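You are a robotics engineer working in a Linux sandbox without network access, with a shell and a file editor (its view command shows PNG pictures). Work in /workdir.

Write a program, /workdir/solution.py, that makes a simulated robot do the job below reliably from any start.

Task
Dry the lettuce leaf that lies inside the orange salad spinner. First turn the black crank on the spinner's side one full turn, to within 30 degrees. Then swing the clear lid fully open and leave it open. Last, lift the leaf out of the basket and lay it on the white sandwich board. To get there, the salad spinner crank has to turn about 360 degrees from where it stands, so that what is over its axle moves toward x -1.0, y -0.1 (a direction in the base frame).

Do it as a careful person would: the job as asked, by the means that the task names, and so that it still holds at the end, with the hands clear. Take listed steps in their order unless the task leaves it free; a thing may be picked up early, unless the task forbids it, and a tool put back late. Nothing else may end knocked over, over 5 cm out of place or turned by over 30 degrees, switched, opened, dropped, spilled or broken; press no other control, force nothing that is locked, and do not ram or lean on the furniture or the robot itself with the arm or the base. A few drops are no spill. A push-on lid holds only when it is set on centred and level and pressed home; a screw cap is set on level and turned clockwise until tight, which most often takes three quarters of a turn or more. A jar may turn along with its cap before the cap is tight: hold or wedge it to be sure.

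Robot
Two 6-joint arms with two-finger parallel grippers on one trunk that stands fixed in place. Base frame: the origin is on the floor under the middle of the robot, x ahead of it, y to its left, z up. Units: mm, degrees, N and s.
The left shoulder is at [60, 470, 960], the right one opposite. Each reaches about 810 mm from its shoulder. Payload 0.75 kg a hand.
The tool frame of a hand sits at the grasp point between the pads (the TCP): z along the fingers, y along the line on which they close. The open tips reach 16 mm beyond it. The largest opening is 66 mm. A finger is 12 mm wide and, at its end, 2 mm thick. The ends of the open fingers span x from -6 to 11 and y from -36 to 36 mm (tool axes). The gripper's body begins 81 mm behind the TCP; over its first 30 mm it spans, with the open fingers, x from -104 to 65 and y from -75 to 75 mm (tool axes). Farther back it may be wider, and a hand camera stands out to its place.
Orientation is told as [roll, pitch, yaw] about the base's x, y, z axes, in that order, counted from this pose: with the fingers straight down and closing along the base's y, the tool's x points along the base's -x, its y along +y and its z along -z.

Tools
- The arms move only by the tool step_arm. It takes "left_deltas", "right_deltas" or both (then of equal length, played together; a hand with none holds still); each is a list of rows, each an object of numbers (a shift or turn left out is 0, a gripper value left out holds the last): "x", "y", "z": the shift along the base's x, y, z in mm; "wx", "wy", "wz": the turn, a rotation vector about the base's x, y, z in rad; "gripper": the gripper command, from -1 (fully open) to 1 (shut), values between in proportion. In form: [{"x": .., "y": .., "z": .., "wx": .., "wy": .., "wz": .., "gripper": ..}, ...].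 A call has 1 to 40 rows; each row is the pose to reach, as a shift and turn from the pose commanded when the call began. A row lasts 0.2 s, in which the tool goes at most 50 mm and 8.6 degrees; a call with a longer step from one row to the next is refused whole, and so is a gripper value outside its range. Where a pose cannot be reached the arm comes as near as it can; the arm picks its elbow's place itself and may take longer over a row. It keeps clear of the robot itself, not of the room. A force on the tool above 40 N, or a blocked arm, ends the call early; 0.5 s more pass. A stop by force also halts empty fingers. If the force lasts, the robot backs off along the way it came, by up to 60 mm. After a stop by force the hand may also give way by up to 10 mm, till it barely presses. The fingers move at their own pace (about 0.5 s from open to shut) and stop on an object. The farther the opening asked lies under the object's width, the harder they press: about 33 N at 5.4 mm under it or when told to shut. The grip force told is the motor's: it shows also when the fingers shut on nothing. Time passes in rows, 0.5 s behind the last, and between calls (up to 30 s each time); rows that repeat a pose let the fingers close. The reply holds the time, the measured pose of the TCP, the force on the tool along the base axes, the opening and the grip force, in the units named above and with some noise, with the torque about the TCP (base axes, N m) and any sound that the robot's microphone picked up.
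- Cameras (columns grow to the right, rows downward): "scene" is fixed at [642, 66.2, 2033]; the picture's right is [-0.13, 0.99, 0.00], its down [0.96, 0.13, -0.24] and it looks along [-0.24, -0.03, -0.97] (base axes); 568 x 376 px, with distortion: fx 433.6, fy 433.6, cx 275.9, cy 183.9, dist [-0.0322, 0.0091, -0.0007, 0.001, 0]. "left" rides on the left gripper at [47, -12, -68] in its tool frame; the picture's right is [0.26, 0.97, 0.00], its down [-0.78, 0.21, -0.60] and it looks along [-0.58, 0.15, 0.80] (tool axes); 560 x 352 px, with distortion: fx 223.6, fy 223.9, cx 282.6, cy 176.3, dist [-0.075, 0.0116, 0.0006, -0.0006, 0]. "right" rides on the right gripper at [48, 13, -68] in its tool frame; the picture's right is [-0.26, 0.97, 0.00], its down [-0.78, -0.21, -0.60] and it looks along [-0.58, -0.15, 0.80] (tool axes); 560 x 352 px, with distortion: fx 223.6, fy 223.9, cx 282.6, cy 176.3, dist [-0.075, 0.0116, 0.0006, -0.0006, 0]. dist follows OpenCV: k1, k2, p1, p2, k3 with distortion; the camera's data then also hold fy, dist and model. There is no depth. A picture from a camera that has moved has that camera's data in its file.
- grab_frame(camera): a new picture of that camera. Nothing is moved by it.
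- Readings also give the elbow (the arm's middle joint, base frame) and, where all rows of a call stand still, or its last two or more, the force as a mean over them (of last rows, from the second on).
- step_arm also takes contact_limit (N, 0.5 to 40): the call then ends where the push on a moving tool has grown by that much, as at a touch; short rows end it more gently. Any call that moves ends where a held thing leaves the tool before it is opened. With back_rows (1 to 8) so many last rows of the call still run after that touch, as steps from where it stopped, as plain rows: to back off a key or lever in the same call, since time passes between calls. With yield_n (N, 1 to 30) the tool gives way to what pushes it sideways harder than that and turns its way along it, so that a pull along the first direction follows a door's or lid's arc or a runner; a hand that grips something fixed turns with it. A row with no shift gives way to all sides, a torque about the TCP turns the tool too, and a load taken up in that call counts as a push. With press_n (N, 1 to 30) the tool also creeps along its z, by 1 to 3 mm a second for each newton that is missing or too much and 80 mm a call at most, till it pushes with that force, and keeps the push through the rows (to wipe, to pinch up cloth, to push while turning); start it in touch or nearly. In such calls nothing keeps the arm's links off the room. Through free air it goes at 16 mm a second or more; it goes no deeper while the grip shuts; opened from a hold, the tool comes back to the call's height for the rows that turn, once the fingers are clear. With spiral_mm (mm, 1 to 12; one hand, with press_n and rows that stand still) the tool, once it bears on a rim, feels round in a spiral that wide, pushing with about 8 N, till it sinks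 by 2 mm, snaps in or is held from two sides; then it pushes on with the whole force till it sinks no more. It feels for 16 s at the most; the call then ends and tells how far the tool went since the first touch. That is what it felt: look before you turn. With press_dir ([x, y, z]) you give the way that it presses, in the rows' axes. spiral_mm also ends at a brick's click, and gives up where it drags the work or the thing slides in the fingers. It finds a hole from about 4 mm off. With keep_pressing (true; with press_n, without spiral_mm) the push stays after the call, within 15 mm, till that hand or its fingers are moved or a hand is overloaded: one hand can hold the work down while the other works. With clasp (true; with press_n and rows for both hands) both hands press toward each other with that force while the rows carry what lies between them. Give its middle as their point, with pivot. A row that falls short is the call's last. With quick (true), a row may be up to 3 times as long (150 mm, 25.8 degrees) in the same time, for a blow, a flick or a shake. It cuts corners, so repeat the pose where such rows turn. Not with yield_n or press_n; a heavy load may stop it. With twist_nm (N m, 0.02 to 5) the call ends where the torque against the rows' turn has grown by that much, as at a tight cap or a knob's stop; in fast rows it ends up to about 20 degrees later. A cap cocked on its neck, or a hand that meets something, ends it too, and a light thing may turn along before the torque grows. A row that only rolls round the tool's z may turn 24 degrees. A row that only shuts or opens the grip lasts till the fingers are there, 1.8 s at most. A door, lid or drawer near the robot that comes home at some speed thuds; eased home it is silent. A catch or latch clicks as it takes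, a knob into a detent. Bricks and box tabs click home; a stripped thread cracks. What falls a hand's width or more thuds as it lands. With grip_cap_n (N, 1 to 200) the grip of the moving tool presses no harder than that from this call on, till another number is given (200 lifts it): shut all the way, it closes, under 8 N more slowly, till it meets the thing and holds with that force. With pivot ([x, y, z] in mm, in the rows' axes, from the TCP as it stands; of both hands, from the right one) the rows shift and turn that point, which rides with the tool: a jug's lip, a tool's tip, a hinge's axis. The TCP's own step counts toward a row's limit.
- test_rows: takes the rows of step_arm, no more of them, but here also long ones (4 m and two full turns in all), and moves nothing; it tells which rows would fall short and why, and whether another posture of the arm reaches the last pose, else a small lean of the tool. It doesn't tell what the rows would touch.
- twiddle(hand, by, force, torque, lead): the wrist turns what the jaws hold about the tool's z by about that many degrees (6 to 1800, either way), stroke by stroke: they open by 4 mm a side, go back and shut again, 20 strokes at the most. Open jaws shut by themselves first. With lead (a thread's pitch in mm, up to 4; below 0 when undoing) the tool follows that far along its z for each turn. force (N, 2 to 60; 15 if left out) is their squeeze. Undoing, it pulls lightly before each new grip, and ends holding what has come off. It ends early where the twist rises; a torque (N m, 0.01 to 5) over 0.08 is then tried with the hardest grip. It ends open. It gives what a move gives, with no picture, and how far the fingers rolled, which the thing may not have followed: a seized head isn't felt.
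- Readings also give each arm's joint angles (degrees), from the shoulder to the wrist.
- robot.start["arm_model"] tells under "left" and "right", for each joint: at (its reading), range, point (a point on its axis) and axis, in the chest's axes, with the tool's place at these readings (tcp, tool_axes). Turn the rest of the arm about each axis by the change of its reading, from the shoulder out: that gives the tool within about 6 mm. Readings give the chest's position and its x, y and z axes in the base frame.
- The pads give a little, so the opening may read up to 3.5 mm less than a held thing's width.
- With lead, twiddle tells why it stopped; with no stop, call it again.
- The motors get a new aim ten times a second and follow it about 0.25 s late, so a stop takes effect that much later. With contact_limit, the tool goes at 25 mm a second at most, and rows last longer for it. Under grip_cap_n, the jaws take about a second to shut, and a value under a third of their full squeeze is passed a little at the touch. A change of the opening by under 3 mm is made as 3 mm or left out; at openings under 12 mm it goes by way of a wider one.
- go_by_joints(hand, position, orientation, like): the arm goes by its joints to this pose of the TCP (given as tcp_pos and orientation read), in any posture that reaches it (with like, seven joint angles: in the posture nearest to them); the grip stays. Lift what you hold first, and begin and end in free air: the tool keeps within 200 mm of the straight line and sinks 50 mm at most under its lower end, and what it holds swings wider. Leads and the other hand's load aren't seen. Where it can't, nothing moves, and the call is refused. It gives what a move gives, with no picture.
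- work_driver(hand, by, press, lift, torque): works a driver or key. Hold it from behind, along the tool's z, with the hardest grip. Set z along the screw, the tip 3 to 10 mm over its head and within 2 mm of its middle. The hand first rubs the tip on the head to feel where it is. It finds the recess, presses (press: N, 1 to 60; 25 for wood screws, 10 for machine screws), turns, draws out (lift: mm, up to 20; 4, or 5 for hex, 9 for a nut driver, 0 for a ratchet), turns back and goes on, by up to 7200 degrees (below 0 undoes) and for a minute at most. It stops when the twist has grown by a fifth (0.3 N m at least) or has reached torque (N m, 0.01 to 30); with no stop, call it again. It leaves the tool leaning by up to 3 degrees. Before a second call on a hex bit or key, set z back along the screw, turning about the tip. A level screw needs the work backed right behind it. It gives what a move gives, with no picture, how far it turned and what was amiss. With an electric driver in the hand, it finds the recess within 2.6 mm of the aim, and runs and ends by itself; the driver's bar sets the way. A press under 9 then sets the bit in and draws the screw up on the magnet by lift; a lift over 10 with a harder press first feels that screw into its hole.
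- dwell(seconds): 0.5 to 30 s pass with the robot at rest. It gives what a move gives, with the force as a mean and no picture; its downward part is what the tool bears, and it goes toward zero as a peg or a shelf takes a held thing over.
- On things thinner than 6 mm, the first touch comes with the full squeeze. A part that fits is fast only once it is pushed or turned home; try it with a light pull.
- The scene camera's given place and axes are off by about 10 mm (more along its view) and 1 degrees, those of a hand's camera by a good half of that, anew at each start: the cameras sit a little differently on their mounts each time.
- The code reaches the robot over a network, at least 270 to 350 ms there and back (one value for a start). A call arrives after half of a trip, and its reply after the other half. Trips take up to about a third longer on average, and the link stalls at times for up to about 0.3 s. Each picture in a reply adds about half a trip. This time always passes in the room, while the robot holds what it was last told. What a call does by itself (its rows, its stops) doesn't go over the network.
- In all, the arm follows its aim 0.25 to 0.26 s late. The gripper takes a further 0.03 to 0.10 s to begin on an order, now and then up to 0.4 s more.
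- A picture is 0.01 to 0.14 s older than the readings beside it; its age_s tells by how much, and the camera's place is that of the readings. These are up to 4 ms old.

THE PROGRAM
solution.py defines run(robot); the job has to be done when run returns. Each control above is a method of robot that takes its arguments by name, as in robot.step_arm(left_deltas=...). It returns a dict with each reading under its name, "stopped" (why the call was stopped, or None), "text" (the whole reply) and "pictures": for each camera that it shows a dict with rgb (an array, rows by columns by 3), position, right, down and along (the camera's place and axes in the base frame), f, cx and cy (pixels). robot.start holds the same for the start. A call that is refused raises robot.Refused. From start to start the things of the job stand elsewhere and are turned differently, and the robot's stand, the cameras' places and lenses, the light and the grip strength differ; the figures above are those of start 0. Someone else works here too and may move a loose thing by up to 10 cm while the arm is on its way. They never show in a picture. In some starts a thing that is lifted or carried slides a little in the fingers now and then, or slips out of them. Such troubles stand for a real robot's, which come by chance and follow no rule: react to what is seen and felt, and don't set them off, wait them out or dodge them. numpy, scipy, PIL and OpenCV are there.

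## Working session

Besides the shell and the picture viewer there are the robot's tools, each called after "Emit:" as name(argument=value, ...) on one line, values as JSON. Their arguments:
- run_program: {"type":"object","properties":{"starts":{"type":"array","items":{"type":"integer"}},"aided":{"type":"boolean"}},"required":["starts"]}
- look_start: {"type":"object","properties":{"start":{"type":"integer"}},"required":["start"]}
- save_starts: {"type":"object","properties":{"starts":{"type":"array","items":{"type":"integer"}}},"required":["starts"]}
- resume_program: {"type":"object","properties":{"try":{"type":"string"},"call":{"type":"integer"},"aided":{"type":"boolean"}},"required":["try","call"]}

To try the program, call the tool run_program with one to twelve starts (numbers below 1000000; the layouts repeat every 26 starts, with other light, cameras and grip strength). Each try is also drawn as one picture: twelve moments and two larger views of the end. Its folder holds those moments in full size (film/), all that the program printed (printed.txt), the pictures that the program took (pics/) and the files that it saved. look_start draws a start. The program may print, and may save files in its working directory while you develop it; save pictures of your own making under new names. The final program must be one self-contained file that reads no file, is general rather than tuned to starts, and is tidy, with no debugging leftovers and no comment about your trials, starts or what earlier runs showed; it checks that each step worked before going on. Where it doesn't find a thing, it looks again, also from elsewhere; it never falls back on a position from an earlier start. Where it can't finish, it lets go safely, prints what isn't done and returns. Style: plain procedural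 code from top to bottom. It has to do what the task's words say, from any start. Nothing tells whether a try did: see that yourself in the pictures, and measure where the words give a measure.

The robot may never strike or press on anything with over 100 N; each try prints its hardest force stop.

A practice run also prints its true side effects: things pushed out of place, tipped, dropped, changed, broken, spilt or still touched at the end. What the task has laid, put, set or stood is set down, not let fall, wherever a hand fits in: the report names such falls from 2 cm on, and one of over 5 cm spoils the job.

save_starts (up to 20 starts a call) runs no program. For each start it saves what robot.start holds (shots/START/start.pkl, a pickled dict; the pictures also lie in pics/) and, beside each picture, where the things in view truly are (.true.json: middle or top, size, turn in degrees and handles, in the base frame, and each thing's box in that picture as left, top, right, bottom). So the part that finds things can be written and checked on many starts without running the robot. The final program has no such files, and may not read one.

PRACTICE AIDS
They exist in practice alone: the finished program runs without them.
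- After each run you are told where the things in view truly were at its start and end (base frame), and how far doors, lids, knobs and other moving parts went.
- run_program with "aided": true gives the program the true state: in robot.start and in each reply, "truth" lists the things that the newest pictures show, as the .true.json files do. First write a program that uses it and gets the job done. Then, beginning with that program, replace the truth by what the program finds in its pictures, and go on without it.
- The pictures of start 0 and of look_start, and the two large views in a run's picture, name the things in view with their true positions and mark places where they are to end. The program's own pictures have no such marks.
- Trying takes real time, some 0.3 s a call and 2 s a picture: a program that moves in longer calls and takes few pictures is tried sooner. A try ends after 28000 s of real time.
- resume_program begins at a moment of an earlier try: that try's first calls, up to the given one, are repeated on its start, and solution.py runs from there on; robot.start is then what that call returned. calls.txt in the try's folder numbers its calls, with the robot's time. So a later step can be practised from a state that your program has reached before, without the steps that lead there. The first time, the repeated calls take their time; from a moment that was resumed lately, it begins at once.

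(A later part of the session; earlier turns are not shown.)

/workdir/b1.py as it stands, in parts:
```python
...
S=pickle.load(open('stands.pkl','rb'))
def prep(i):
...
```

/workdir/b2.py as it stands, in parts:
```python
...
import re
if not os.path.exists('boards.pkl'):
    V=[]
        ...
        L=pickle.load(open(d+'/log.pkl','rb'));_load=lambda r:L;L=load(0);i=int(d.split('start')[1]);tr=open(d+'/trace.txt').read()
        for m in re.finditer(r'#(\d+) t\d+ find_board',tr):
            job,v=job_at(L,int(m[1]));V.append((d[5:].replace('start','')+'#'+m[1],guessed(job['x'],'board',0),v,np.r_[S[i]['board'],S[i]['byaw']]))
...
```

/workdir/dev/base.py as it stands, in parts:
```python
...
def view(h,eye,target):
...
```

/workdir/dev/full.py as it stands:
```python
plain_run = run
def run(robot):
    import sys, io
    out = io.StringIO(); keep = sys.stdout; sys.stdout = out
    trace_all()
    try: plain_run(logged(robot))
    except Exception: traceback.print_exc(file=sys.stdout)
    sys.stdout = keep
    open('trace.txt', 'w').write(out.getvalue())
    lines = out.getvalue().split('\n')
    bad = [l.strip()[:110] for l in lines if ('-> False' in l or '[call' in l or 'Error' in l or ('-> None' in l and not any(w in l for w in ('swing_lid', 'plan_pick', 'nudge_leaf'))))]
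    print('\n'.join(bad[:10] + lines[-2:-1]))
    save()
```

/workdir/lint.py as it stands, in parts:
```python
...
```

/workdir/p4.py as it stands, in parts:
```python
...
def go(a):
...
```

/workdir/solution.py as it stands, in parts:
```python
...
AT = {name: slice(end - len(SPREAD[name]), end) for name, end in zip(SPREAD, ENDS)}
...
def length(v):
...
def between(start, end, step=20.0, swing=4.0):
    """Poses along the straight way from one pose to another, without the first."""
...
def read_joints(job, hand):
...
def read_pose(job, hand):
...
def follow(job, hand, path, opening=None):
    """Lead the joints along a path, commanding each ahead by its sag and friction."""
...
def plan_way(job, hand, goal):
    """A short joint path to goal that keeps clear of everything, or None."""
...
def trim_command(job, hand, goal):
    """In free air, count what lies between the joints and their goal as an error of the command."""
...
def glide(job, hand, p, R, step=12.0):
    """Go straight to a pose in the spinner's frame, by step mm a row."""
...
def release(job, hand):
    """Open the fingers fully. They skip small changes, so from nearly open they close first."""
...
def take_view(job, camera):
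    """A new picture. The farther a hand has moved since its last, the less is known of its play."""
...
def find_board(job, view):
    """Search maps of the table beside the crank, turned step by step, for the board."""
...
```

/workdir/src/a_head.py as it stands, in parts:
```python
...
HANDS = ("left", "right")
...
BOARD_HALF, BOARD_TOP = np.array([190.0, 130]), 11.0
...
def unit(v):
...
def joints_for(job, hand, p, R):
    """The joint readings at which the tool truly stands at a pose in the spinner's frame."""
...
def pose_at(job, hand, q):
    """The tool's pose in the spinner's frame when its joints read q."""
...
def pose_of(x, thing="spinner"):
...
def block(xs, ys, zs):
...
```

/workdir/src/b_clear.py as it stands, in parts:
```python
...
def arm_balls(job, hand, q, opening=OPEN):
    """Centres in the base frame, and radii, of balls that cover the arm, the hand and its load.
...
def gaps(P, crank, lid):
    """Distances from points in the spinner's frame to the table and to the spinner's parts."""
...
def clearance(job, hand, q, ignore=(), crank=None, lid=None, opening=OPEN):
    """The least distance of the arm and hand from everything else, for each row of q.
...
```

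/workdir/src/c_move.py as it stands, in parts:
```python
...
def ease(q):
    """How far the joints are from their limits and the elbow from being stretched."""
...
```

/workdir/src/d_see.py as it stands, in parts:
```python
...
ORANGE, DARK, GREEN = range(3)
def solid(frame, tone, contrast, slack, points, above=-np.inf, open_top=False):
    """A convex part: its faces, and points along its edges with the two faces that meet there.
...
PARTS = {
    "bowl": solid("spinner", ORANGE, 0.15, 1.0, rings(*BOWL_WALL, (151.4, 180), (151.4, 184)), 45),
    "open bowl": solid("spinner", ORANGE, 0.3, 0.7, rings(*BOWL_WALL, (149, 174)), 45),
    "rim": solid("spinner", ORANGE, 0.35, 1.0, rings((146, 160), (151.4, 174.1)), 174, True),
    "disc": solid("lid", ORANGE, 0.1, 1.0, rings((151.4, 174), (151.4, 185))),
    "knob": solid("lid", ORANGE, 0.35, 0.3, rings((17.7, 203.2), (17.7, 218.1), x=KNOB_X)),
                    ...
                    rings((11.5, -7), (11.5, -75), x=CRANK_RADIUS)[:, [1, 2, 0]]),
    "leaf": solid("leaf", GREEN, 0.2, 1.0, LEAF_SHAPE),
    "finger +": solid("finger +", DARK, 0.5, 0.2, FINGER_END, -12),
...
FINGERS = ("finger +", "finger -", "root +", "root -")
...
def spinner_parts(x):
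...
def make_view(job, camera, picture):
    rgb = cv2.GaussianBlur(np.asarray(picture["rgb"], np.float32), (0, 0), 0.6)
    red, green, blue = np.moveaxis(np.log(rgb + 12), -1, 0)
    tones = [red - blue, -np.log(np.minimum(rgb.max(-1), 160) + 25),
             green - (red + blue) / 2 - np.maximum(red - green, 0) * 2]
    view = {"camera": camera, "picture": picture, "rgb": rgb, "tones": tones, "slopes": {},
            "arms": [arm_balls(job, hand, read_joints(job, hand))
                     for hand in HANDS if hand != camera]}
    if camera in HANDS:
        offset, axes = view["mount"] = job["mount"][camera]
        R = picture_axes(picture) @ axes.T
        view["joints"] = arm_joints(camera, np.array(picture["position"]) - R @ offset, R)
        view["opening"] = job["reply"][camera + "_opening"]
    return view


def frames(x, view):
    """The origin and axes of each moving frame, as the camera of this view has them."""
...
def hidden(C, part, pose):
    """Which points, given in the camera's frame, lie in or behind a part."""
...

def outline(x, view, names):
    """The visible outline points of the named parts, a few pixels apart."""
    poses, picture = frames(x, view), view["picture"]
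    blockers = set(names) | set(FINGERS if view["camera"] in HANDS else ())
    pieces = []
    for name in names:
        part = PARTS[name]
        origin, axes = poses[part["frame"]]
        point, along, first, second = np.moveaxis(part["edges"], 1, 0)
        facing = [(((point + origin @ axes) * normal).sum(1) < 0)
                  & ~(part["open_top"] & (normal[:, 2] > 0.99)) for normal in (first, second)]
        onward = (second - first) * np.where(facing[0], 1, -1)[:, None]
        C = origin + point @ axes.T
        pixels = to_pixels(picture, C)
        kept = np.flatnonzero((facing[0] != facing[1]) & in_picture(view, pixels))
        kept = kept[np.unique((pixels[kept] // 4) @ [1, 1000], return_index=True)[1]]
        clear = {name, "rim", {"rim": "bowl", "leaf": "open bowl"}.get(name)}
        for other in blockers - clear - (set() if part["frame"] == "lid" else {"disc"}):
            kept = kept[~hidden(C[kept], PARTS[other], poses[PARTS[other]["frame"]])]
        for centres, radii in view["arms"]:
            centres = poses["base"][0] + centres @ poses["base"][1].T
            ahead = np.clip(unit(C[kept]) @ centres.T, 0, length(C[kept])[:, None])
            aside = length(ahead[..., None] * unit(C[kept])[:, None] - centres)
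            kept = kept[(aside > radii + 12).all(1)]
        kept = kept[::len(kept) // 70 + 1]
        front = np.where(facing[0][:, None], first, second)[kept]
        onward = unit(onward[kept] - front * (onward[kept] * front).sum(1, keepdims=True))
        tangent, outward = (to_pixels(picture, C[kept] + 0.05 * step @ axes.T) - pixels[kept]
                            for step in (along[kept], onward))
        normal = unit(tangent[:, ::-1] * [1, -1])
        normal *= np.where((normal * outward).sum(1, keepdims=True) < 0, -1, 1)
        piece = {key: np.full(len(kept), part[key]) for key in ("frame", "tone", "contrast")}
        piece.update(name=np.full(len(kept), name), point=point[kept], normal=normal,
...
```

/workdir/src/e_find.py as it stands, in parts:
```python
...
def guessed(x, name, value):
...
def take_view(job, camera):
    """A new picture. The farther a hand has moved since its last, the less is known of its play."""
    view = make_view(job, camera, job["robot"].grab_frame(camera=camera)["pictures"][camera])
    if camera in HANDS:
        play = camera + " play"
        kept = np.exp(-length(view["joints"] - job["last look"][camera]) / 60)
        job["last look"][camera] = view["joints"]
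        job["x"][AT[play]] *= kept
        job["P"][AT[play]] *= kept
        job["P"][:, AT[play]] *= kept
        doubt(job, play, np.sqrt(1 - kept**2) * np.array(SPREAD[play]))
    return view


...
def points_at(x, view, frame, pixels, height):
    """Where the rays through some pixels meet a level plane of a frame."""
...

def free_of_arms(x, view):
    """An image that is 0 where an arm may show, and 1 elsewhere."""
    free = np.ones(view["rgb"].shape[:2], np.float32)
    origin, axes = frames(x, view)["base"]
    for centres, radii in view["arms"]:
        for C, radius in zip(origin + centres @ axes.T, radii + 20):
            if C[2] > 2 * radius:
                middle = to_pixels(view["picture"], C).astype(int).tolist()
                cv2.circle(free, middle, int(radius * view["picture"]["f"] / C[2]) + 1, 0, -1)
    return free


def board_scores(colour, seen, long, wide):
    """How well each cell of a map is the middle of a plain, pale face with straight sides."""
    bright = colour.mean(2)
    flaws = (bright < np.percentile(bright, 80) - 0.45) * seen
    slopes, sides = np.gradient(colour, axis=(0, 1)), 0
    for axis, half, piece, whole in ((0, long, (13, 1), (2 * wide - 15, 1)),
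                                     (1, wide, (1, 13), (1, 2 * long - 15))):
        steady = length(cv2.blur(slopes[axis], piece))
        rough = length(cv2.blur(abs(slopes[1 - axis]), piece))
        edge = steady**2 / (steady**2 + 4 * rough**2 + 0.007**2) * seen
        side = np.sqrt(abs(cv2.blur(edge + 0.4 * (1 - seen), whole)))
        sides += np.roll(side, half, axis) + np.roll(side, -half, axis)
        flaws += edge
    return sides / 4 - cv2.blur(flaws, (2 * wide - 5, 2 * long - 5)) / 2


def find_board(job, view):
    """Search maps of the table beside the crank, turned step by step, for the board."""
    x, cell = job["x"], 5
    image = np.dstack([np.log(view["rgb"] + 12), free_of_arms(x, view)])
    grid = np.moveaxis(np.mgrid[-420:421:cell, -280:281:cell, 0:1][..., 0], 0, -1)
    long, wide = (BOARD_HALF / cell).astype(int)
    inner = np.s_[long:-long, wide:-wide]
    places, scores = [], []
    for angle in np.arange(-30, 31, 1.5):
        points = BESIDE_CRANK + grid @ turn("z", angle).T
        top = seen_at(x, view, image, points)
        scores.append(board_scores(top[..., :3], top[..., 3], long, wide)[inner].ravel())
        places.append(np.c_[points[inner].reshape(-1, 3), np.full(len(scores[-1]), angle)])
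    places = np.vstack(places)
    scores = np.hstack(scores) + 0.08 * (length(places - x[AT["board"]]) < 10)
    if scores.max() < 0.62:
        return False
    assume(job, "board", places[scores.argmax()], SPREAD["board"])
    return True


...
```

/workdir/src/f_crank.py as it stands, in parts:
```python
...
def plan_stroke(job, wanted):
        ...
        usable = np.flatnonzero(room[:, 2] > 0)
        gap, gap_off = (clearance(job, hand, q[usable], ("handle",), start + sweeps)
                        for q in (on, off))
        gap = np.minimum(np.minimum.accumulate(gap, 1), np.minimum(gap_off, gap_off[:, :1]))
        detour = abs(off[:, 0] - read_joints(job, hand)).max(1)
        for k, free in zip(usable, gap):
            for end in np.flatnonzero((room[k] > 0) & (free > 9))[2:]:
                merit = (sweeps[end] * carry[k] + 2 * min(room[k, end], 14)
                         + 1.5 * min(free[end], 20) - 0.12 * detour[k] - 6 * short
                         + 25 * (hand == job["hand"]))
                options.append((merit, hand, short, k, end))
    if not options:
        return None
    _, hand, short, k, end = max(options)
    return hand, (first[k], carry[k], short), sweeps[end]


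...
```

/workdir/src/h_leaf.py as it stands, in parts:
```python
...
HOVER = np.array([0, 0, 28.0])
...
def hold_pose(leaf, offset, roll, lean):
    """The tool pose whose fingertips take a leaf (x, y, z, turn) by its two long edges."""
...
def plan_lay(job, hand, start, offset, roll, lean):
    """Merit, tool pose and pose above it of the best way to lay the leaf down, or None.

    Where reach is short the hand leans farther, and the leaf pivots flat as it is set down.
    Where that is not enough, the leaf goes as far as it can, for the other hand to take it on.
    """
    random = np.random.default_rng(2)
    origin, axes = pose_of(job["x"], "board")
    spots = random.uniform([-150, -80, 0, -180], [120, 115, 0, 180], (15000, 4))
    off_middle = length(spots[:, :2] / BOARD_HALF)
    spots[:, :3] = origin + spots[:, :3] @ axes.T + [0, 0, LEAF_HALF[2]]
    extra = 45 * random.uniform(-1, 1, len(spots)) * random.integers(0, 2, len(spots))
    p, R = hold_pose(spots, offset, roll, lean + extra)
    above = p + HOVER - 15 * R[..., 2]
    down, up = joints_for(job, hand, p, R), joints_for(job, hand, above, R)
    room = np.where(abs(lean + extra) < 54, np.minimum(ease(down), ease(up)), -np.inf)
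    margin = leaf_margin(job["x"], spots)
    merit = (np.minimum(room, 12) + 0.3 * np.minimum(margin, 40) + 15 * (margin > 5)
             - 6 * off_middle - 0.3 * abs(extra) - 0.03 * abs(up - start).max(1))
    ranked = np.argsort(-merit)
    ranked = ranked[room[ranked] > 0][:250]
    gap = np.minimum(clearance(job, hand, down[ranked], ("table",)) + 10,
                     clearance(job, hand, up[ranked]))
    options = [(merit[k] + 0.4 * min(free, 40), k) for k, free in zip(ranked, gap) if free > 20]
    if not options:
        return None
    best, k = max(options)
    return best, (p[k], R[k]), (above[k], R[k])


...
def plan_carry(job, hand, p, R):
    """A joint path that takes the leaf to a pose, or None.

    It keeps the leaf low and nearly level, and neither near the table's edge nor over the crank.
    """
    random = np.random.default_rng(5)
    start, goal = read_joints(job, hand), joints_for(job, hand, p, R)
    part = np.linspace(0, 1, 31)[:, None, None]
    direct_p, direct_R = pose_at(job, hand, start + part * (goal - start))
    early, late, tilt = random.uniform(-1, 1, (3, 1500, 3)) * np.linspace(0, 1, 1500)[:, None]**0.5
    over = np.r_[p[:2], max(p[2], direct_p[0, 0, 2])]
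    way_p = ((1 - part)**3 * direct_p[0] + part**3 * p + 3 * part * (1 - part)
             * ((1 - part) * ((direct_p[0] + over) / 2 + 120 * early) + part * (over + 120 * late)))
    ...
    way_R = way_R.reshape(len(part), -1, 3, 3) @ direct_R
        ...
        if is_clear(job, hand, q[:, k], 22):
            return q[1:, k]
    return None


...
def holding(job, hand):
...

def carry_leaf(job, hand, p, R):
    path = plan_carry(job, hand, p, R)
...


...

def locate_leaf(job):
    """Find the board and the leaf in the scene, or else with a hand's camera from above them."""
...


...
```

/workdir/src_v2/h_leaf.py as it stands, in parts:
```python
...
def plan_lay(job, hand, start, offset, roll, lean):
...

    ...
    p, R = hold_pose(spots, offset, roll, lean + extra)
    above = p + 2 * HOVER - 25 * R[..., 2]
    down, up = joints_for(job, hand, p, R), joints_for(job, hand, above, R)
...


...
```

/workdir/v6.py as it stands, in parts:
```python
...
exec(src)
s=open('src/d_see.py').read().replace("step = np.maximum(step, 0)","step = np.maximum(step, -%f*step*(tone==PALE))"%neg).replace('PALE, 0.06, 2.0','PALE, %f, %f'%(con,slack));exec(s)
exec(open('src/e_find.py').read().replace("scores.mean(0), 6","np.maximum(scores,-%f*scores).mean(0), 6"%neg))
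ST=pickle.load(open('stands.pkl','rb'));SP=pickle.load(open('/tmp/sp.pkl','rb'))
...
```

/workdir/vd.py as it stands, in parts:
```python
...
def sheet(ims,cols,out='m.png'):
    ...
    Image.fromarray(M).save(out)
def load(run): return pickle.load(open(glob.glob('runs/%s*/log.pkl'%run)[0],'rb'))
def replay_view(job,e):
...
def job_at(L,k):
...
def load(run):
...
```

```bash
cd /workdir && sed -i 's/- 6 \* short/- 4 * short/' src/f_crank.py && cat > p7.py <<'EOF'
import sys;sys.argv=['',3,1,5]
exec(open('p4.py').read().split("if __name__=='__main__'")[0])
crank=lambda job:[]
_pc=plan_carry
def plan_carry(job,h,p,R):
    w=_pc(job,h,p,R)
    if w is None:
        q0=job['q'][h];q1=joints_for(job,h,p,R);print('start',q0,pose_at(job,h,q0)[0],ease(q0).round(),'goal',q1,p,ease(q1).round())
        path=np.linspace(q0,q1,16);print(clearance(job,h,path))
        for q in (q0,q1):
            P,r=arm_balls(job,h,q);o,A=pose_of(job['x']);print({k:round((g-r).min()) for k,g in gaps((P-o)@A,0,100).items() if (g-r).min()<60})
    return w
for a in ((5,0),(25,1),(57,0),(91,0),(160,0),(160,1)): print(go(a))
EOF
python3 p7.py
```

```text
start [ -1.   2. 116. -51.  66. 123.] [  2.  11. 227.] 45.0 goal [-38.  50.  61. -31.  61.  79.] [  86. -274.   71.] 13.0
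[ 57.  55.  42.  27.  15.   4.  -6. -19. -19. -17. -15. -25. -17.  -1.   8.  20.]
{'bowl': 57}
{'table': 41, 'bowl': 40, 'gearbox': 30, 'arm': 20, 'handle': 27, 'lid': 46}
(5, 0, array([ 422., -616.,  757.,   -5.]), ['lid r', 'pick r NOCARRY m49'])
start [ 37.  31.  72. -40.  99. 128.] [  3.  11. 227.] 22.0 goal [-11.  18. 121. -46.  33.  87.] [ -48. -307.   71.] 19.0
[ 57.  43.  23.  12.   0. -16. -17. -15. -13. -28. -23. -23. -15.  -2.  13.  22.]
{'bowl': 57}
{'table': 41, 'gearbox': 43, 'arm': 30, 'handle': 22}
(25, 1, array([ 497., -314.,  760.,   -0.]), ['lid r', 'pick r nocarry m68'])
start [-16.  35.  65. -43.  85. 112.] [  1.   7. 227.] 17.0 goal [-64.  52.  63.  45.  51. -85.] [ -61. -228.   69.] 15.0
[ 60.  38.  22.  12.   2.  -6. -14. -18. -18. -18. -27. -26. -28. -23.   3.  25.]
{'bowl': 60}
{'table': 34, 'bowl': 32, 'floor': 58, 'gearbox': 25, 'arm': 37, 'handle': 26}
(57, 0, array([501., 186., 747.,  -5.]), ['lid l', 'pick l nocarry m-26', 'pick r m87'])
start [ 32.  25.  72. -16.  80. 116.] [-28.  13. 227.] 24.0 goal [-11.  50.  63. -19.  89. 147.] [  28. -340.   71.] 15.0
[ 51.  36.  17.  -5. -19. -12. -13. -18. -17. -13.  -3.  -7.  -2.   7.  18.  29.]
{'bowl': 51}
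{'table': 41, 'handle': 29}
(91, 0, array([ 508., -259.,  747.,   -5.]), ['lid r', 'pick r nocarry m52'])
start [ -14.    8.   97.   14.   75. -117.] [-29.  24. 226.] 46.0 goal [-46.  47.  61.  -5.  68.  90.] [  -8. -329.   72.] 13.0
[ 51.  32.  17.  -4. -16.  -8.  -9.  -8. -19.  -5. -17. -15. -18.  -7.   7.  29.]
{'bowl': 51}
{'table': 43, 'handle': 29}
(160, 0, array([ 479., -532.,  756.,   -4.]), ['lid r', 'pick r nocarry m49'])
start [ 10.  21.  89. -45.  90. 113.] [  3.   0. 227.] 31.0 goal [-48.  46.  73.  41.  42. -67.] [  75. -319.   70.] 21.0
[ 56.  46.  36.  27.  14.   1. -14. -18. -19. -19. -28. -26. -13. -26.  -0.  31.]
{'bowl': 56}
{'table': 40, 'arm': 54, 'handle': 31}
(160, 1, array([ 480., -534.,  759.,   -5.]), ['lid r', 'pick r nocarry m97'])
```

```bash
cd /workdir && python3 - <<'EOF'
def rep(p,a,b):
    s=open(p).read();assert a in s,a;open(p,'w').write(s.replace(a,b))
f='src/h_leaf.py'
rep(f,'above = p + HOVER - 15 * R[..., 2]','above = p + 2 * HOVER - 25 * R[..., 2]')
rep(f,'''    down, up = joints_for(job, hand, p, R), joints_for(job, hand, above, R)
''','''    down, low, up = (joints_for(job, hand, place, R) for place in (p, p + HOVER, above))
''')
rep(f,'''    gap = np.minimum(clearance(job, hand, down[ranked], ("table",)) + 10,
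                     clearance(job, hand, up[ranked]))
''','''    gap = clearance(job, hand, np.array([down[ranked], low[ranked]]), ("table",)).min(0)
    gap = np.minimum(gap + 10, clearance(job, hand, up[ranked]))
''')
s=open(f).read();old=s[s.index('def carry_leaf'):s.index('def locate_leaf')]
rep(f,old,'''def carry_leaf(job, hand, pose, top):
    """Bring the leaf by way of the top pose to just over the pose that sets it down."""
    path = plan_carry(job, hand, *top)
    down = joints_for(job, hand, *between(top, (pose[0] + HOVER, pose[1]), 10))
    if path is None or not follow(job, hand, np.vstack([path, down])):
        return False
    trim_command(job, hand, down[-1])
    return holding(job, hand)


def lay_leaf(job, hand, hold, top):
    """Carry the leaf over the board, see that the board is still there, and set the leaf down.

    If there is no way on, the leaf is set down at the last place that it was over.
    """
    pose, carried = hold_pose(job["x"][AT["leaf"]], *hold), False
    for _ in range(3):
        board = job["x"][AT["board"]]
        lay = holding(job, hand) and plan_lay(job, hand, read_joints(job, hand), *hold)
        if lay and carry_leaf(job, hand, *lay[1:]):
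            pose, top, carried = lay[1], lay[2], True
            find_board(job, take_view(job, "scene"))
            if length(job["x"][AT["board"]] - board) < 20:
                break
    there = length(read_pose(job, hand)[0] - pose[0] - HOVER) < 20
    if not holding(job, hand) or not (there or carry_leaf(job, hand, pose, top)):
        return False
    lowered = glide(job, hand, *pose, 5) and holding(job, hand)
    release(job, hand)
    glide(job, hand, pose[0] + HOVER, pose[1], 8)
    glide(job, hand, *top)
    return lowered and carried


''')
rep(f,'''            return q[1:, k]
    return None
''','''            return q[1:, k]
    return plan_way(job, hand, goal)
''')
rep(f,'''    It keeps the leaf low and nearly level, and neither near the table's edge nor over the crank.''','''    If it can, it keeps the leaf low and level, and neither near the table's edge nor over the crank.''')
rep(f,"If it can, it keeps the leaf low and level, and neither near the table's edge nor over the crank.","If it can, it keeps the leaf low and level, and away from the table's edge and the crank.")
EOF
python3 lint.py; cat src/*.py dev/log.py dev/full.py > solution.py; sed -i "s/'\[call' in l or/('[call' in l and not l.rstrip().endswith(' N')) or/" dev/full.py; cat src/*.py dev/log.py dev/full.py > solution.py
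```

```text
unused ['run']
[] 1629
```

Emit:
run_program(starts=[75,112,123,160,185,110,104,57], aided=true)

```text
start 75: the program ran to its end; ended at 369 s after 184 calls; force stops 1, the hardest at 40 N; side effects: none; picture: runs/038_start75/film.png
truly, at the start (base frame, mm): salad spinner crank middle [533.0, 99.0, 934.0], turned to -0.0 degrees (shut 0.0, open 360.0); salad spinner lid middle [517.0, 308.0, 926.0], turned to -0.0 degrees (shut 0.0, open 100.0); lettuce leaf middle [523.0, 253.0, 776.0], turned 3.0 degrees; board top [519.0, -18.0, 757.0], turned 3.0 degrees; tomato middle [348.0, 508.0, 771.0], turned 3.0 degrees; salad spinner basket middle [520.0, 308.0, 802.0], turned to -0.0 degrees (shut 0.0, open 360.0)
truly, at the end (base frame, mm): salad spinner crank middle [529.0, 96.0, 934.0], turned to 358.8 degrees (shut 0.0, open 360.0); salad spinner lid middle [703.0, 310.0, 1091.0], turned to 98.8 degrees (shut 0.0, open 100.0); lettuce leaf middle [477.0, -28.0, 764.0], turned 57.0 degrees; board top [519.0, -18.0, 757.0], turned 3.0 degrees; tomato middle [348.0, 508.0, 771.0], turned 3.0 degrees
truly, parts that move: salad spinner crank turns from 0 (shut) to 360 (open) degrees: -0 at the start, -0.1 to 358.8 on the way, 358.8 at the end; salad spinner lid turns from 0 (shut) to 100 (open) degrees: -0 at the start, -0 to 98.8 on the way, 98.8 at the end; salad spinner basket turns from 0 (shut) to 360 (open) degrees: -0 at the start, -0.3 to 1794 on the way, 1793.8 at the end
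#11 t27 overlook(right,300,50,0) -> False   [0.0s]
#11 t27 overlook(right,260,65,1) -> False   [0.0s]
#83 t161 overlook(right,300,50,0) -> False   [0.0s]
#83 t161 overlook(right,260,65,1) -> False   [0.0s]
[call 98] stops so far: 1, the hardest at 40 N | stopped in row 14 (right hand): the force on the tool passed 
#102 t200 make_stroke(right,123.6,359.4) -> False   [1.1s]
#102 t200 overlook(right,300,50,0) -> False   [0.0s]
#102 t200 overlook(right,260,65,1) -> False   [0.0s]
Done.

start 112: the program ran to its end; ended at 290 s after 125 calls; force stops 0; side effects: none; picture: runs/038_start112/film.png
truly, at the start (base frame, mm): salad spinner crank middle [354.0, -352.0, 936.0], turned to -0.0 degrees (shut 0.0, open 360.0); salad spinner lid middle [483.0, -188.0, 928.0], turned to -0.0 degrees (shut 0.0, open 100.0); lettuce leaf middle [451.0, -233.0, 778.0], turned -39.0 degrees; board top [289.0, -465.0, 759.0], turned 141.0 degrees; sandwich board middle [289.0, -465.0, 754.0], turned 141.0 degrees
truly, at the end (base frame, mm): salad spinner crank middle [356.0, -354.0, 936.0], turned to 357.0 degrees (shut 0.0, open 360.0); salad spinner lid middle [629.0, -307.0, 1093.0], turned to 99.7 degrees (shut 0.0, open 100.0); lettuce leaf middle [440.0, -595.0, 764.0], turned -54.0 degrees; board top [289.0, -465.0, 759.0], turned 141.0 degrees; sandwich board middle [289.0, -465.0, 754.0], turned 141.0 degrees
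truly, parts that move: salad spinner crank turns from 0 (shut) to 360 (open) degrees: -0 at the start, -0 to 357 on the way, 357 at the end; salad spinner lid turns from 0 (shut) to 100 (open) degrees: -0 at the start, -0 to 99.7 on the way, 99.7 at the end; salad spinner basket turns from 0 (shut) to 360 (open) degrees: -0 at the start, -0 to 1785 on the way, 1785 at the end
#30 t74 track(right) -> None  cr 99.8 lid 0.1 | dsp [4.8 2.6 1.7 0. ] true cr 99.7 lid -0.0 [0.4s]
#30 t74 make_stroke(right,86.8,360.4) -> False   [1.3s]
#94 t219 find_board(scene) -> False  [0. 0. 0. 0.] [0.2s]
#119 t277 find_board(scene) -> False  [ 214.7 -334.9   11.     1.5] [0.2s]
#121 t281 find_leaf(right,0.7) -> False  cr 357.1 lid 99.8 leaf [-13.9 -51.8  30.1  74.9] | dsp [ 5.7  1.2  1.
#121 t281 find_leaf(scene,0.7) -> False  cr 357.1 lid 99.8 leaf [-13.9 -51.8  30.1  74.9] | dsp [ 5.7  1.2  1.
#123 t285 find_leaf(right,0.7) -> False  cr 357.1 lid 99.7 leaf [-13.9 -51.8  30.1  74.9] | dsp [ 5.7  1.1  1.
#123 t285 find_leaf(right,0.7) -> False  cr 357.1 lid 99.7 leaf [-13.9 -51.8  30.1  74.9] | dsp [ 5.7  1.1  1.
Done.

start 123: the program ran to its end; ended at 272 s after 125 calls; force stops 0; side effects: none; picture: runs/038_start123/film.png
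truly, at the start (base frame, mm): salad spinner crank middle [546.0, 631.0, 946.0], turned to -0.0 degrees (shut 0.0, open 360.0); salad spinner lid middle [381.0, 760.0, 938.0], turned to -0.0 degrees (shut 0.0, open 100.0); lettuce leaf middle [426.0, 728.0, 788.0], turned 51.0 degrees; board top [624.0, 543.0, 769.0], turned 51.0 degrees
truly, at the end (base frame, mm): salad spinner crank middle [542.0, 627.0, 946.0], turned to 362.1 degrees (shut 0.0, open 360.0); salad spinner lid middle [499.0, 902.0, 1103.0], turned to 99.0 degrees (shut 0.0, open 100.0); lettuce leaf middle [596.0, 459.0, 776.0], turned 59.0 degrees; board top [624.0, 543.0, 769.0], turned 51.0 degrees
truly, parts that move: salad spinner crank turns from 0 (shut) to 360 (open) degrees: -0 at the start, -0 to 362.2 on the way, 362.1 at the end; salad spinner lid turns from 0 (shut) to 100 (open) degrees: -0 at the start, -0 to 99 on the way, 99 at the end; salad spinner basket turns from 0 (shut) to 360 (open) degrees: -0 at the start, -0.1 to 1810.8 on the way, 1810.4 at the end
Done.

start 160: the program ran to its end; ended at 271 s after 124 calls; force stops 0; side effects: none; picture: runs/038_start160/film.png
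truly, at the start (base frame, mm): salad spinner crank middle [468.0, -741.0, 947.0], turned to -0.0 degrees (shut 0.0, open 360.0); salad spinner lid middle [480.0, -533.0, 939.0], turned to -0.0 degrees (shut 0.0, open 100.0); lettuce leaf middle [479.0, -587.0, 789.0], turned -4.0 degrees; board top [531.0, -859.0, 770.0], turned 176.0 degrees; salad spinner basket middle [483.0, -533.0, 815.0], turned to -0.0 degrees (shut 0.0, open 360.0); salad spinner middle [495.0, -546.0, 853.0], turned -94.0 degrees; tomato middle [339.0, -312.0, 784.0], turned -4.0 degrees
truly, at the end (base frame, mm): salad spinner crank middle [467.0, -741.0, 947.0], turned to 359.4 degrees (shut 0.0, open 360.0); salad spinner lid middle [666.0, -548.0, 1104.0], turned to 99.6 degrees (shut 0.0, open 100.0); lettuce leaf middle [541.0, -889.0, 777.0], turned 66.0 degrees; board top [531.0, -859.0, 770.0], turned 176.0 degrees; salad spinner basket middle [483.0, -533.0, 815.0], turned to 1796.9 degrees (shut 0.0, open 360.0); salad spinner middle [494.0, -547.0, 853.0], turned -94.0 degrees; tomato middle [339.0, -312.0, 784.0], turned -4.0 degrees
truly, parts that move: salad spinner crank turns from 0 (shut) to 360 (open) degrees: -0 at the start, -0 to 359.4 on the way, 359.4 at the end; salad spinner lid turns from 0 (shut) to 100 (open) degrees: -0 at the start, -0 to 99.6 on the way, 99.6 at the end; salad spinner basket turns from 0 (shut) to 360 (open) degrees: -0 at the start, -0.1 to 1796.9 on the way, 1796.9 at the end
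#98 t213 find_leaf(scene,0.7) -> False  cr 359.0 lid 100.2 | dsp [-1.1  2.1  1.1  0.4] true cr 359.4 lid 99.6 
Done.

start 185: the program ran to its end; ended at 263 s after 124 calls; force stops 0; side effects: none; picture: runs/038_start185/film.png
truly, at the start (base frame, mm): salad spinner crank middle [505.0, -838.0, 947.0], turned to -0.0 degrees (shut 0.0, open 360.0); salad spinner lid middle [496.0, -629.0, 939.0], turned to -0.0 degrees (shut 0.0, open 100.0); lettuce leaf middle [500.0, -684.0, 789.0], turned 2.0 degrees; board top [504.0, -968.0, 770.0], turned -180.0 degrees; tomato middle [333.0, -424.0, 784.0], turned 2.0 degrees; salad spinner basket middle [499.0, -629.0, 815.0], turned to -0.0 degrees (shut 0.0, open 360.0); salad spinner middle [512.0, -641.0, 853.0], turned -88.0 degrees
truly, at the end (base frame, mm): salad spinner crank middle [499.0, -838.0, 947.0], turned to 358.4 degrees (shut 0.0, open 360.0); salad spinner lid middle [678.0, -628.0, 1104.0], turned to 98.9 degrees (shut 0.0, open 100.0); lettuce leaf middle [468.0, -957.0, 777.0], turned 74.0 degrees; board top [504.0, -968.0, 770.0], turned -180.0 degrees; tomato middle [333.0, -424.0, 784.0], turned 2.0 degrees; salad spinner basket middle [496.0, -629.0, 815.0], turned to 1792.2 degrees (shut 0.0, open 360.0); salad spinner middle [509.0, -642.0, 853.0], turned -90.0 degrees
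truly, parts that move: salad spinner crank turns from 0 (shut) to 360 (open) degrees: -0 at the start, -0.1 to 358.6 on the way, 358.4 at the end; salad spinner lid turns from 0 (shut) to 100 (open) degrees: -0 at the start, -0 to 98.9 on the way, 98.9 at the end; salad spinner basket turns from 0 (shut) to 360 (open) degrees: -0 at the start, -0.4 to 1793.2 on the way, 1792.2 at the end
#94 t194 measure_lid(scene) -> None  cr 358.8 lid 100.0 | dsp [0.7 5.  1.3 0.9] true cr 358.6 lid 98.9 [0.7s]
#120 t255 measure_lid(scene) -> None  cr 358.7 lid 100.0 leaf [ -32.3 -334.6   18.1  164.9] | dsp [3.1 5.1 0.9
Done.

start 110: the program ran to its end; ended at 255 s after 118 calls; force stops 0; side effects: none; picture: runs/038_start110/film.png
truly, at the start (base frame, mm): salad spinner crank middle [518.0, 62.0, 944.0], turned to -0.0 degrees (shut 0.0, open 360.0); salad spinner lid middle [525.0, 271.0, 935.0], turned to -0.0 degrees (shut 0.0, open 100.0); lettuce leaf middle [525.0, 216.0, 786.0], turned -3.0 degrees; board top [518.0, -56.0, 767.0], turned -4.0 degrees; tomato middle [378.0, 488.0, 781.0], turned -3.0 degrees
truly, at the end (base frame, mm): salad spinner crank middle [516.0, 60.0, 944.0], turned to 358.2 degrees (shut 0.0, open 360.0); salad spinner lid middle [710.0, 257.0, 1100.0], turned to 99.0 degrees (shut 0.0, open 100.0); lettuce leaf middle [460.0, -60.0, 774.0], turned 51.0 degrees; board top [518.0, -56.0, 767.0], turned -4.0 degrees; tomato middle [378.0, 488.0, 781.0], turned -3.0 degrees
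truly, parts that move: salad spinner crank turns from 0 (shut) to 360 (open) degrees: -0 at the start, -0 to 358.2 on the way, 358.2 at the end; salad spinner lid turns from 0 (shut) to 100 (open) degrees: -0 at the start, -0 to 99 on the way, 99 at the end; salad spinner basket turns from 0 (shut) to 360 (open) degrees: -0 at the start, -0 to 1791.2 on the way, 1791 at the end
#13 t32 overlook(right,300,50,0) -> False   [0.0s]
#13 t32 overlook(right,260,65,1) -> False   [0.0s]
Done.

start 104: the program ran to its end; ended at 278 s after 127 calls; force stops 0; side effects: none; picture: runs/038_start104/film.png
truly, at the start (base frame, mm): salad spinner crank middle [491.0, -107.0, 932.0], turned to -0.0 degrees (shut 0.0, open 360.0); salad spinner lid middle [466.0, 101.0, 924.0], turned to -0.0 degrees (shut 0.0, open 100.0); lettuce leaf middle [475.0, 46.0, 774.0], turned 6.0 degrees; board top [523.0, -229.0, 755.0], turned 7.0 degrees; tomato middle [289.0, 294.0, 770.0], turned 6.0 degrees
truly, at the end (base frame, mm): salad spinner crank middle [491.0, -107.0, 932.0], turned to 358.9 degrees (shut 0.0, open 360.0); salad spinner lid middle [653.0, 119.0, 1089.0], turned to 99.8 degrees (shut 0.0, open 100.0); lettuce leaf middle [461.0, -255.0, 762.0], turned 23.0 degrees; board top [523.0, -229.0, 755.0], turned 7.0 degrees; tomato middle [289.0, 294.0, 770.0], turned 6.0 degrees
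truly, parts that move: salad spinner crank turns from 0 (shut) to 360 (open) degrees: -0 at the start, -0 to 358.9 on the way, 358.9 at the end; salad spinner lid turns from 0 (shut) to 100 (open) degrees: -0 at the start, -0 to 99.8 on the way, 99.8 at the end; salad spinner basket turns from 0 (shut) to 360 (open) degrees: -0 at the start, -0 to 1794.5 on the way, 1794.5 at the end
#107 t241 track(right) -> None  cr 358.9 lid 99.7 leaf [-164.7 -261.7   18.   110. ] | dsp [ 6.1 -0.9  0.3 -0.
Done.

start 57: the program ran to its end; ended at 305 s after 138 calls; force stops 0; side effects: none; picture: runs/038_start57/film.png
truly, at the start (base frame, mm): salad spinner crank middle [480.0, -24.0, 930.0], turned to -0.0 degrees (shut 0.0, open 360.0); salad spinner lid middle [496.0, 185.0, 922.0], turned to -0.0 degrees (shut 0.0, open 100.0); lettuce leaf middle [494.0, 130.0, 772.0], turned -5.0 degrees; board top [575.0, -151.0, 753.0], turned 174.0 degrees; tomato middle [360.0, 409.0, 767.0], turned -5.0 degrees
truly, at the end (base frame, mm): salad spinner crank middle [482.0, -25.0, 930.0], turned to 358.4 degrees (shut 0.0, open 360.0); salad spinner lid middle [681.0, 167.0, 1087.0], turned to 99.2 degrees (shut 0.0, open 100.0); lettuce leaf middle [583.0, -186.0, 760.0], turned 67.0 degrees; board top [575.0, -151.0, 753.0], turned 174.0 degrees; tomato middle [360.0, 409.0, 767.0], turned -5.0 degrees
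truly, parts that move: salad spinner crank turns from 0 (shut) to 360 (open) degrees: -0 at the start, -0 to 358.4 on the way, 358.4 at the end; salad spinner lid turns from 0 (shut) to 100 (open) degrees: -0 at the start, -0 to 99.2 on the way, 99.2 at the end; salad spinner basket turns from 0 (shut) to 360 (open) degrees: -0 at the start, -0 to 1792.2 on the way, 1792.2 at the end
Done.
```

```bash
cd /workdir && grep find_board runs/038_start112/trace.txt; python3 show.py 038_start112 2 94 96 98 115 119 121
```

```text
  #94 t219 find_board(scene) -> False  [0. 0. 0. 0.] [0.2s]
  #96 t223 find_board(right) -> True  [ 265.  -359.8   11.    18. ] [0.2s]
  #111 t257 find_board(scene) -> True  [ 220.3 -340.2   11.    -1.5] [0.2s]
  #113 t266 find_board(scene) -> True  [ 214.7 -334.9   11.     1.5] [0.2s]
  #119 t277 find_board(scene) -> False  [ 214.7 -334.9   11.     1.5] [0.2s]
  #121 t281 find_board(right) -> True  [ 214.7 -334.9   11.     1.5] [0.2s]
```

View /workdir/m.png

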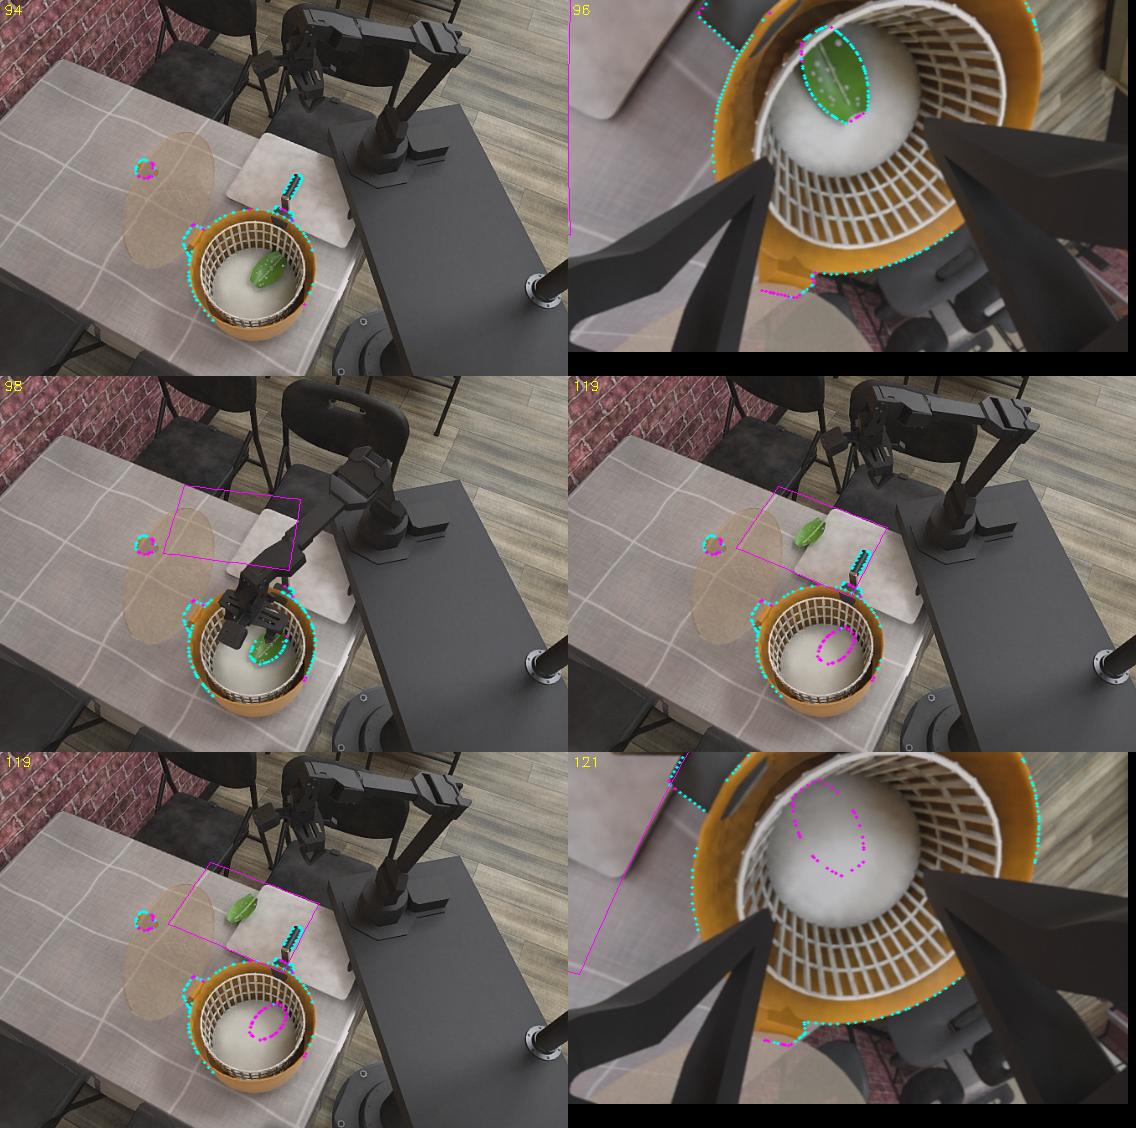

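```bash
cd /workdir && python3 - <<'EOF'
def rep(p,a,b):
    s=open(p).read();assert a in s,a;open(p,'w').write(s.replace(a,b))
f='src/d_see.py'
rep(f,'''    "leaf": solid(''','''    "deck": solid("base", DARK, 1, 1, block((-165, 170), (-590, 590), (800, 840)), np.inf),
    "leaf": solid(''')
rep(f,'''def outline(x, view, names):''','''def in_sight(C, view, poses, blockers):
    """Which points, given in the camera's frame, no arm, finger or named part hides."""
    seen = np.ones(len(C), bool)
    for name in blockers:
        seen &= ~hidden(C, PARTS[name], poses[PARTS[name]["frame"]])
    for centres, radii in view["arms"]:
        centres = poses["base"][0] + centres @ poses["base"][1].T
        along = unit(C) @ centres.T
        nearest = np.clip(along, 0, length(C)[:, None])
        seen &= (length(centres)**2 + nearest * (nearest - 2 * along) > (radii + 12)**2).all(1)
    return seen


def outline(x, view, names):''')
rep(f,'no arm, finger or named part hides','neither an arm nor a named part hides')
rep(f,'''        for other in blockers - clear - (set() if part["frame"] == "lid" else {"disc"}):
            kept = kept[~hidden(C[kept], PARTS[other], poses[PARTS[other]["frame"]])]
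        for centres, radii in view["arms"]:
            centres = poses["base"][0] + centres @ poses["base"][1].T
            ahead = np.clip(unit(C[kept]) @ centres.T, 0, length(C[kept])[:, None])
            aside = length(ahead[..., None] * unit(C[kept])[:, None] - centres)
            kept = kept[(aside > radii + 12).all(1)]
''','''        kept = kept[in_sight(C[kept], view, poses, set(names + view["fingers"]) - clear)]
''')
rep(f,'''        clear = {name, "rim", {"rim": "bowl", "leaf": "open bowl"}.get(name)}
''','''        clear = {name, "rim", {"rim": "bowl", "leaf": "open bowl"}.get(name)}
        if part["frame"] != "lid":
            clear.add("disc")
''')
rep(f,'''    blockers = set(names) | set(FINGERS if view["camera"] in HANDS else ())
''','')
rep(f,'''"slopes": {},
''','''"slopes": {},
            "fingers": FINGERS if camera in HANDS else (),
''')
f='src/e_find.py'
s=open(f).read();old=s[s.index('def free_of_arms'):s.index('def board_scores')]
rep(f,old,'''def table_in_sight(x, view):
    """An image that is 0 where the robot or the spinner hides the table, and 1 elsewhere."""
    rows, columns = view["rgb"].shape[:2]
    grid, poses = np.mgrid[1.5:columns:4, 1.5:rows:4].T, frames(x, view)
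    origin, axes = poses["spinner"]
    C = origin + points_at(x, view, "spinner", grid.reshape(-1, 2), BOARD_TOP) @ axes.T
    seen = in_sight(C, view, poses, spinner_parts(x) + view["fingers"] + ("deck",))
    seen = cv2.resize(seen.reshape(grid.shape[:2]).astype(np.float32), (columns, rows))
    return cv2.erode(seen, np.ones((7, 7)), borderValue=0)


''')
rep(f,'free_of_arms(x, view)])','table_in_sight(x, view)])')
EOF
cat > b3.py <<'EOF'
exec(open('b1.py').read().split('def go')[0])
import re
def slim(n,x,v,i):
    v.pop('tones');v['slopes']={};v['rgb']=v['rgb'].astype(np.float16);return (n,guessed(x,'board',0),v,np.r_[S[i]['board'],S[i]['byaw']])
def a(i):
    job,v,r=prep(i)
    if not r: print('no spinner',i);return []
    return [slim(str(i),job['x'],v,i)]
def b(d):
    global _load
    L=pickle.load(open(d+'/log.pkl','rb'));_load=lambda r:L;L=load(0);i=int(d.split('start')[1]);tr=open(d+'/trace.txt').read();V=[]
    if i not in S: i=i%26
    ks=[int(m[1]) for m in re.finditer(r'#(\d+) t\d+ find_board',tr)]
    hs=[k for k,e in enumerate(L) if e[0]=='grab_frame' and e[2]['camera']!='scene' and k>12]
    for k in sorted(set(ks+[int(m[1]) for m in re.finditer(r'#(\d+) t\d+ survey\(\w+\) -> True',tr)]+hs[::11])):
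        job,v=job_at(L,k);nx=[e[3] for e in L[k+1:] if e[3]]
        V.append(slim(d[5:].replace('start','')+'#%d'%k,nx[0]['x'] if nx else job['x'],v,i))
    return V
if __name__=='__main__':
    V=sum(Pool(2).map(a,list(S)),[])+sum(Pool(2).map(b,sorted(glob.glob('runs/02[0-5]*')+glob.glob('runs/038*'))),[])
    pickle.dump(V,open('boards.pkl','wb'));print(len(V))
EOF
export OMP_NUM_THREADS=1 OPENBLAS_NUM_THREADS=1; python3 lint.py; time python3 b3.py; python3 - <<'EOF'
exec(open('vd.py').read())
L=load('038_start112');ims=[]
for k in (94,96,111,123):
    job,v=job_at(L,k);t=time.time();m=table_in_sight(job['x'],v);print(time.time()-t);im=np.array(v['picture']['rgb'],float);im[...,2]+=90*(1-m);ims.append(im.clip(0,255).astype(np.uint8))
sheet(ims,2)
EOF
```

```text
unused ['run']
[] 1638
574
0.07330060005187988
0.04862070083618164
0.06160259246826172
0.05322766304016113
real	1m43.529s
user	3m14.224s
sys	0m7.083s
```

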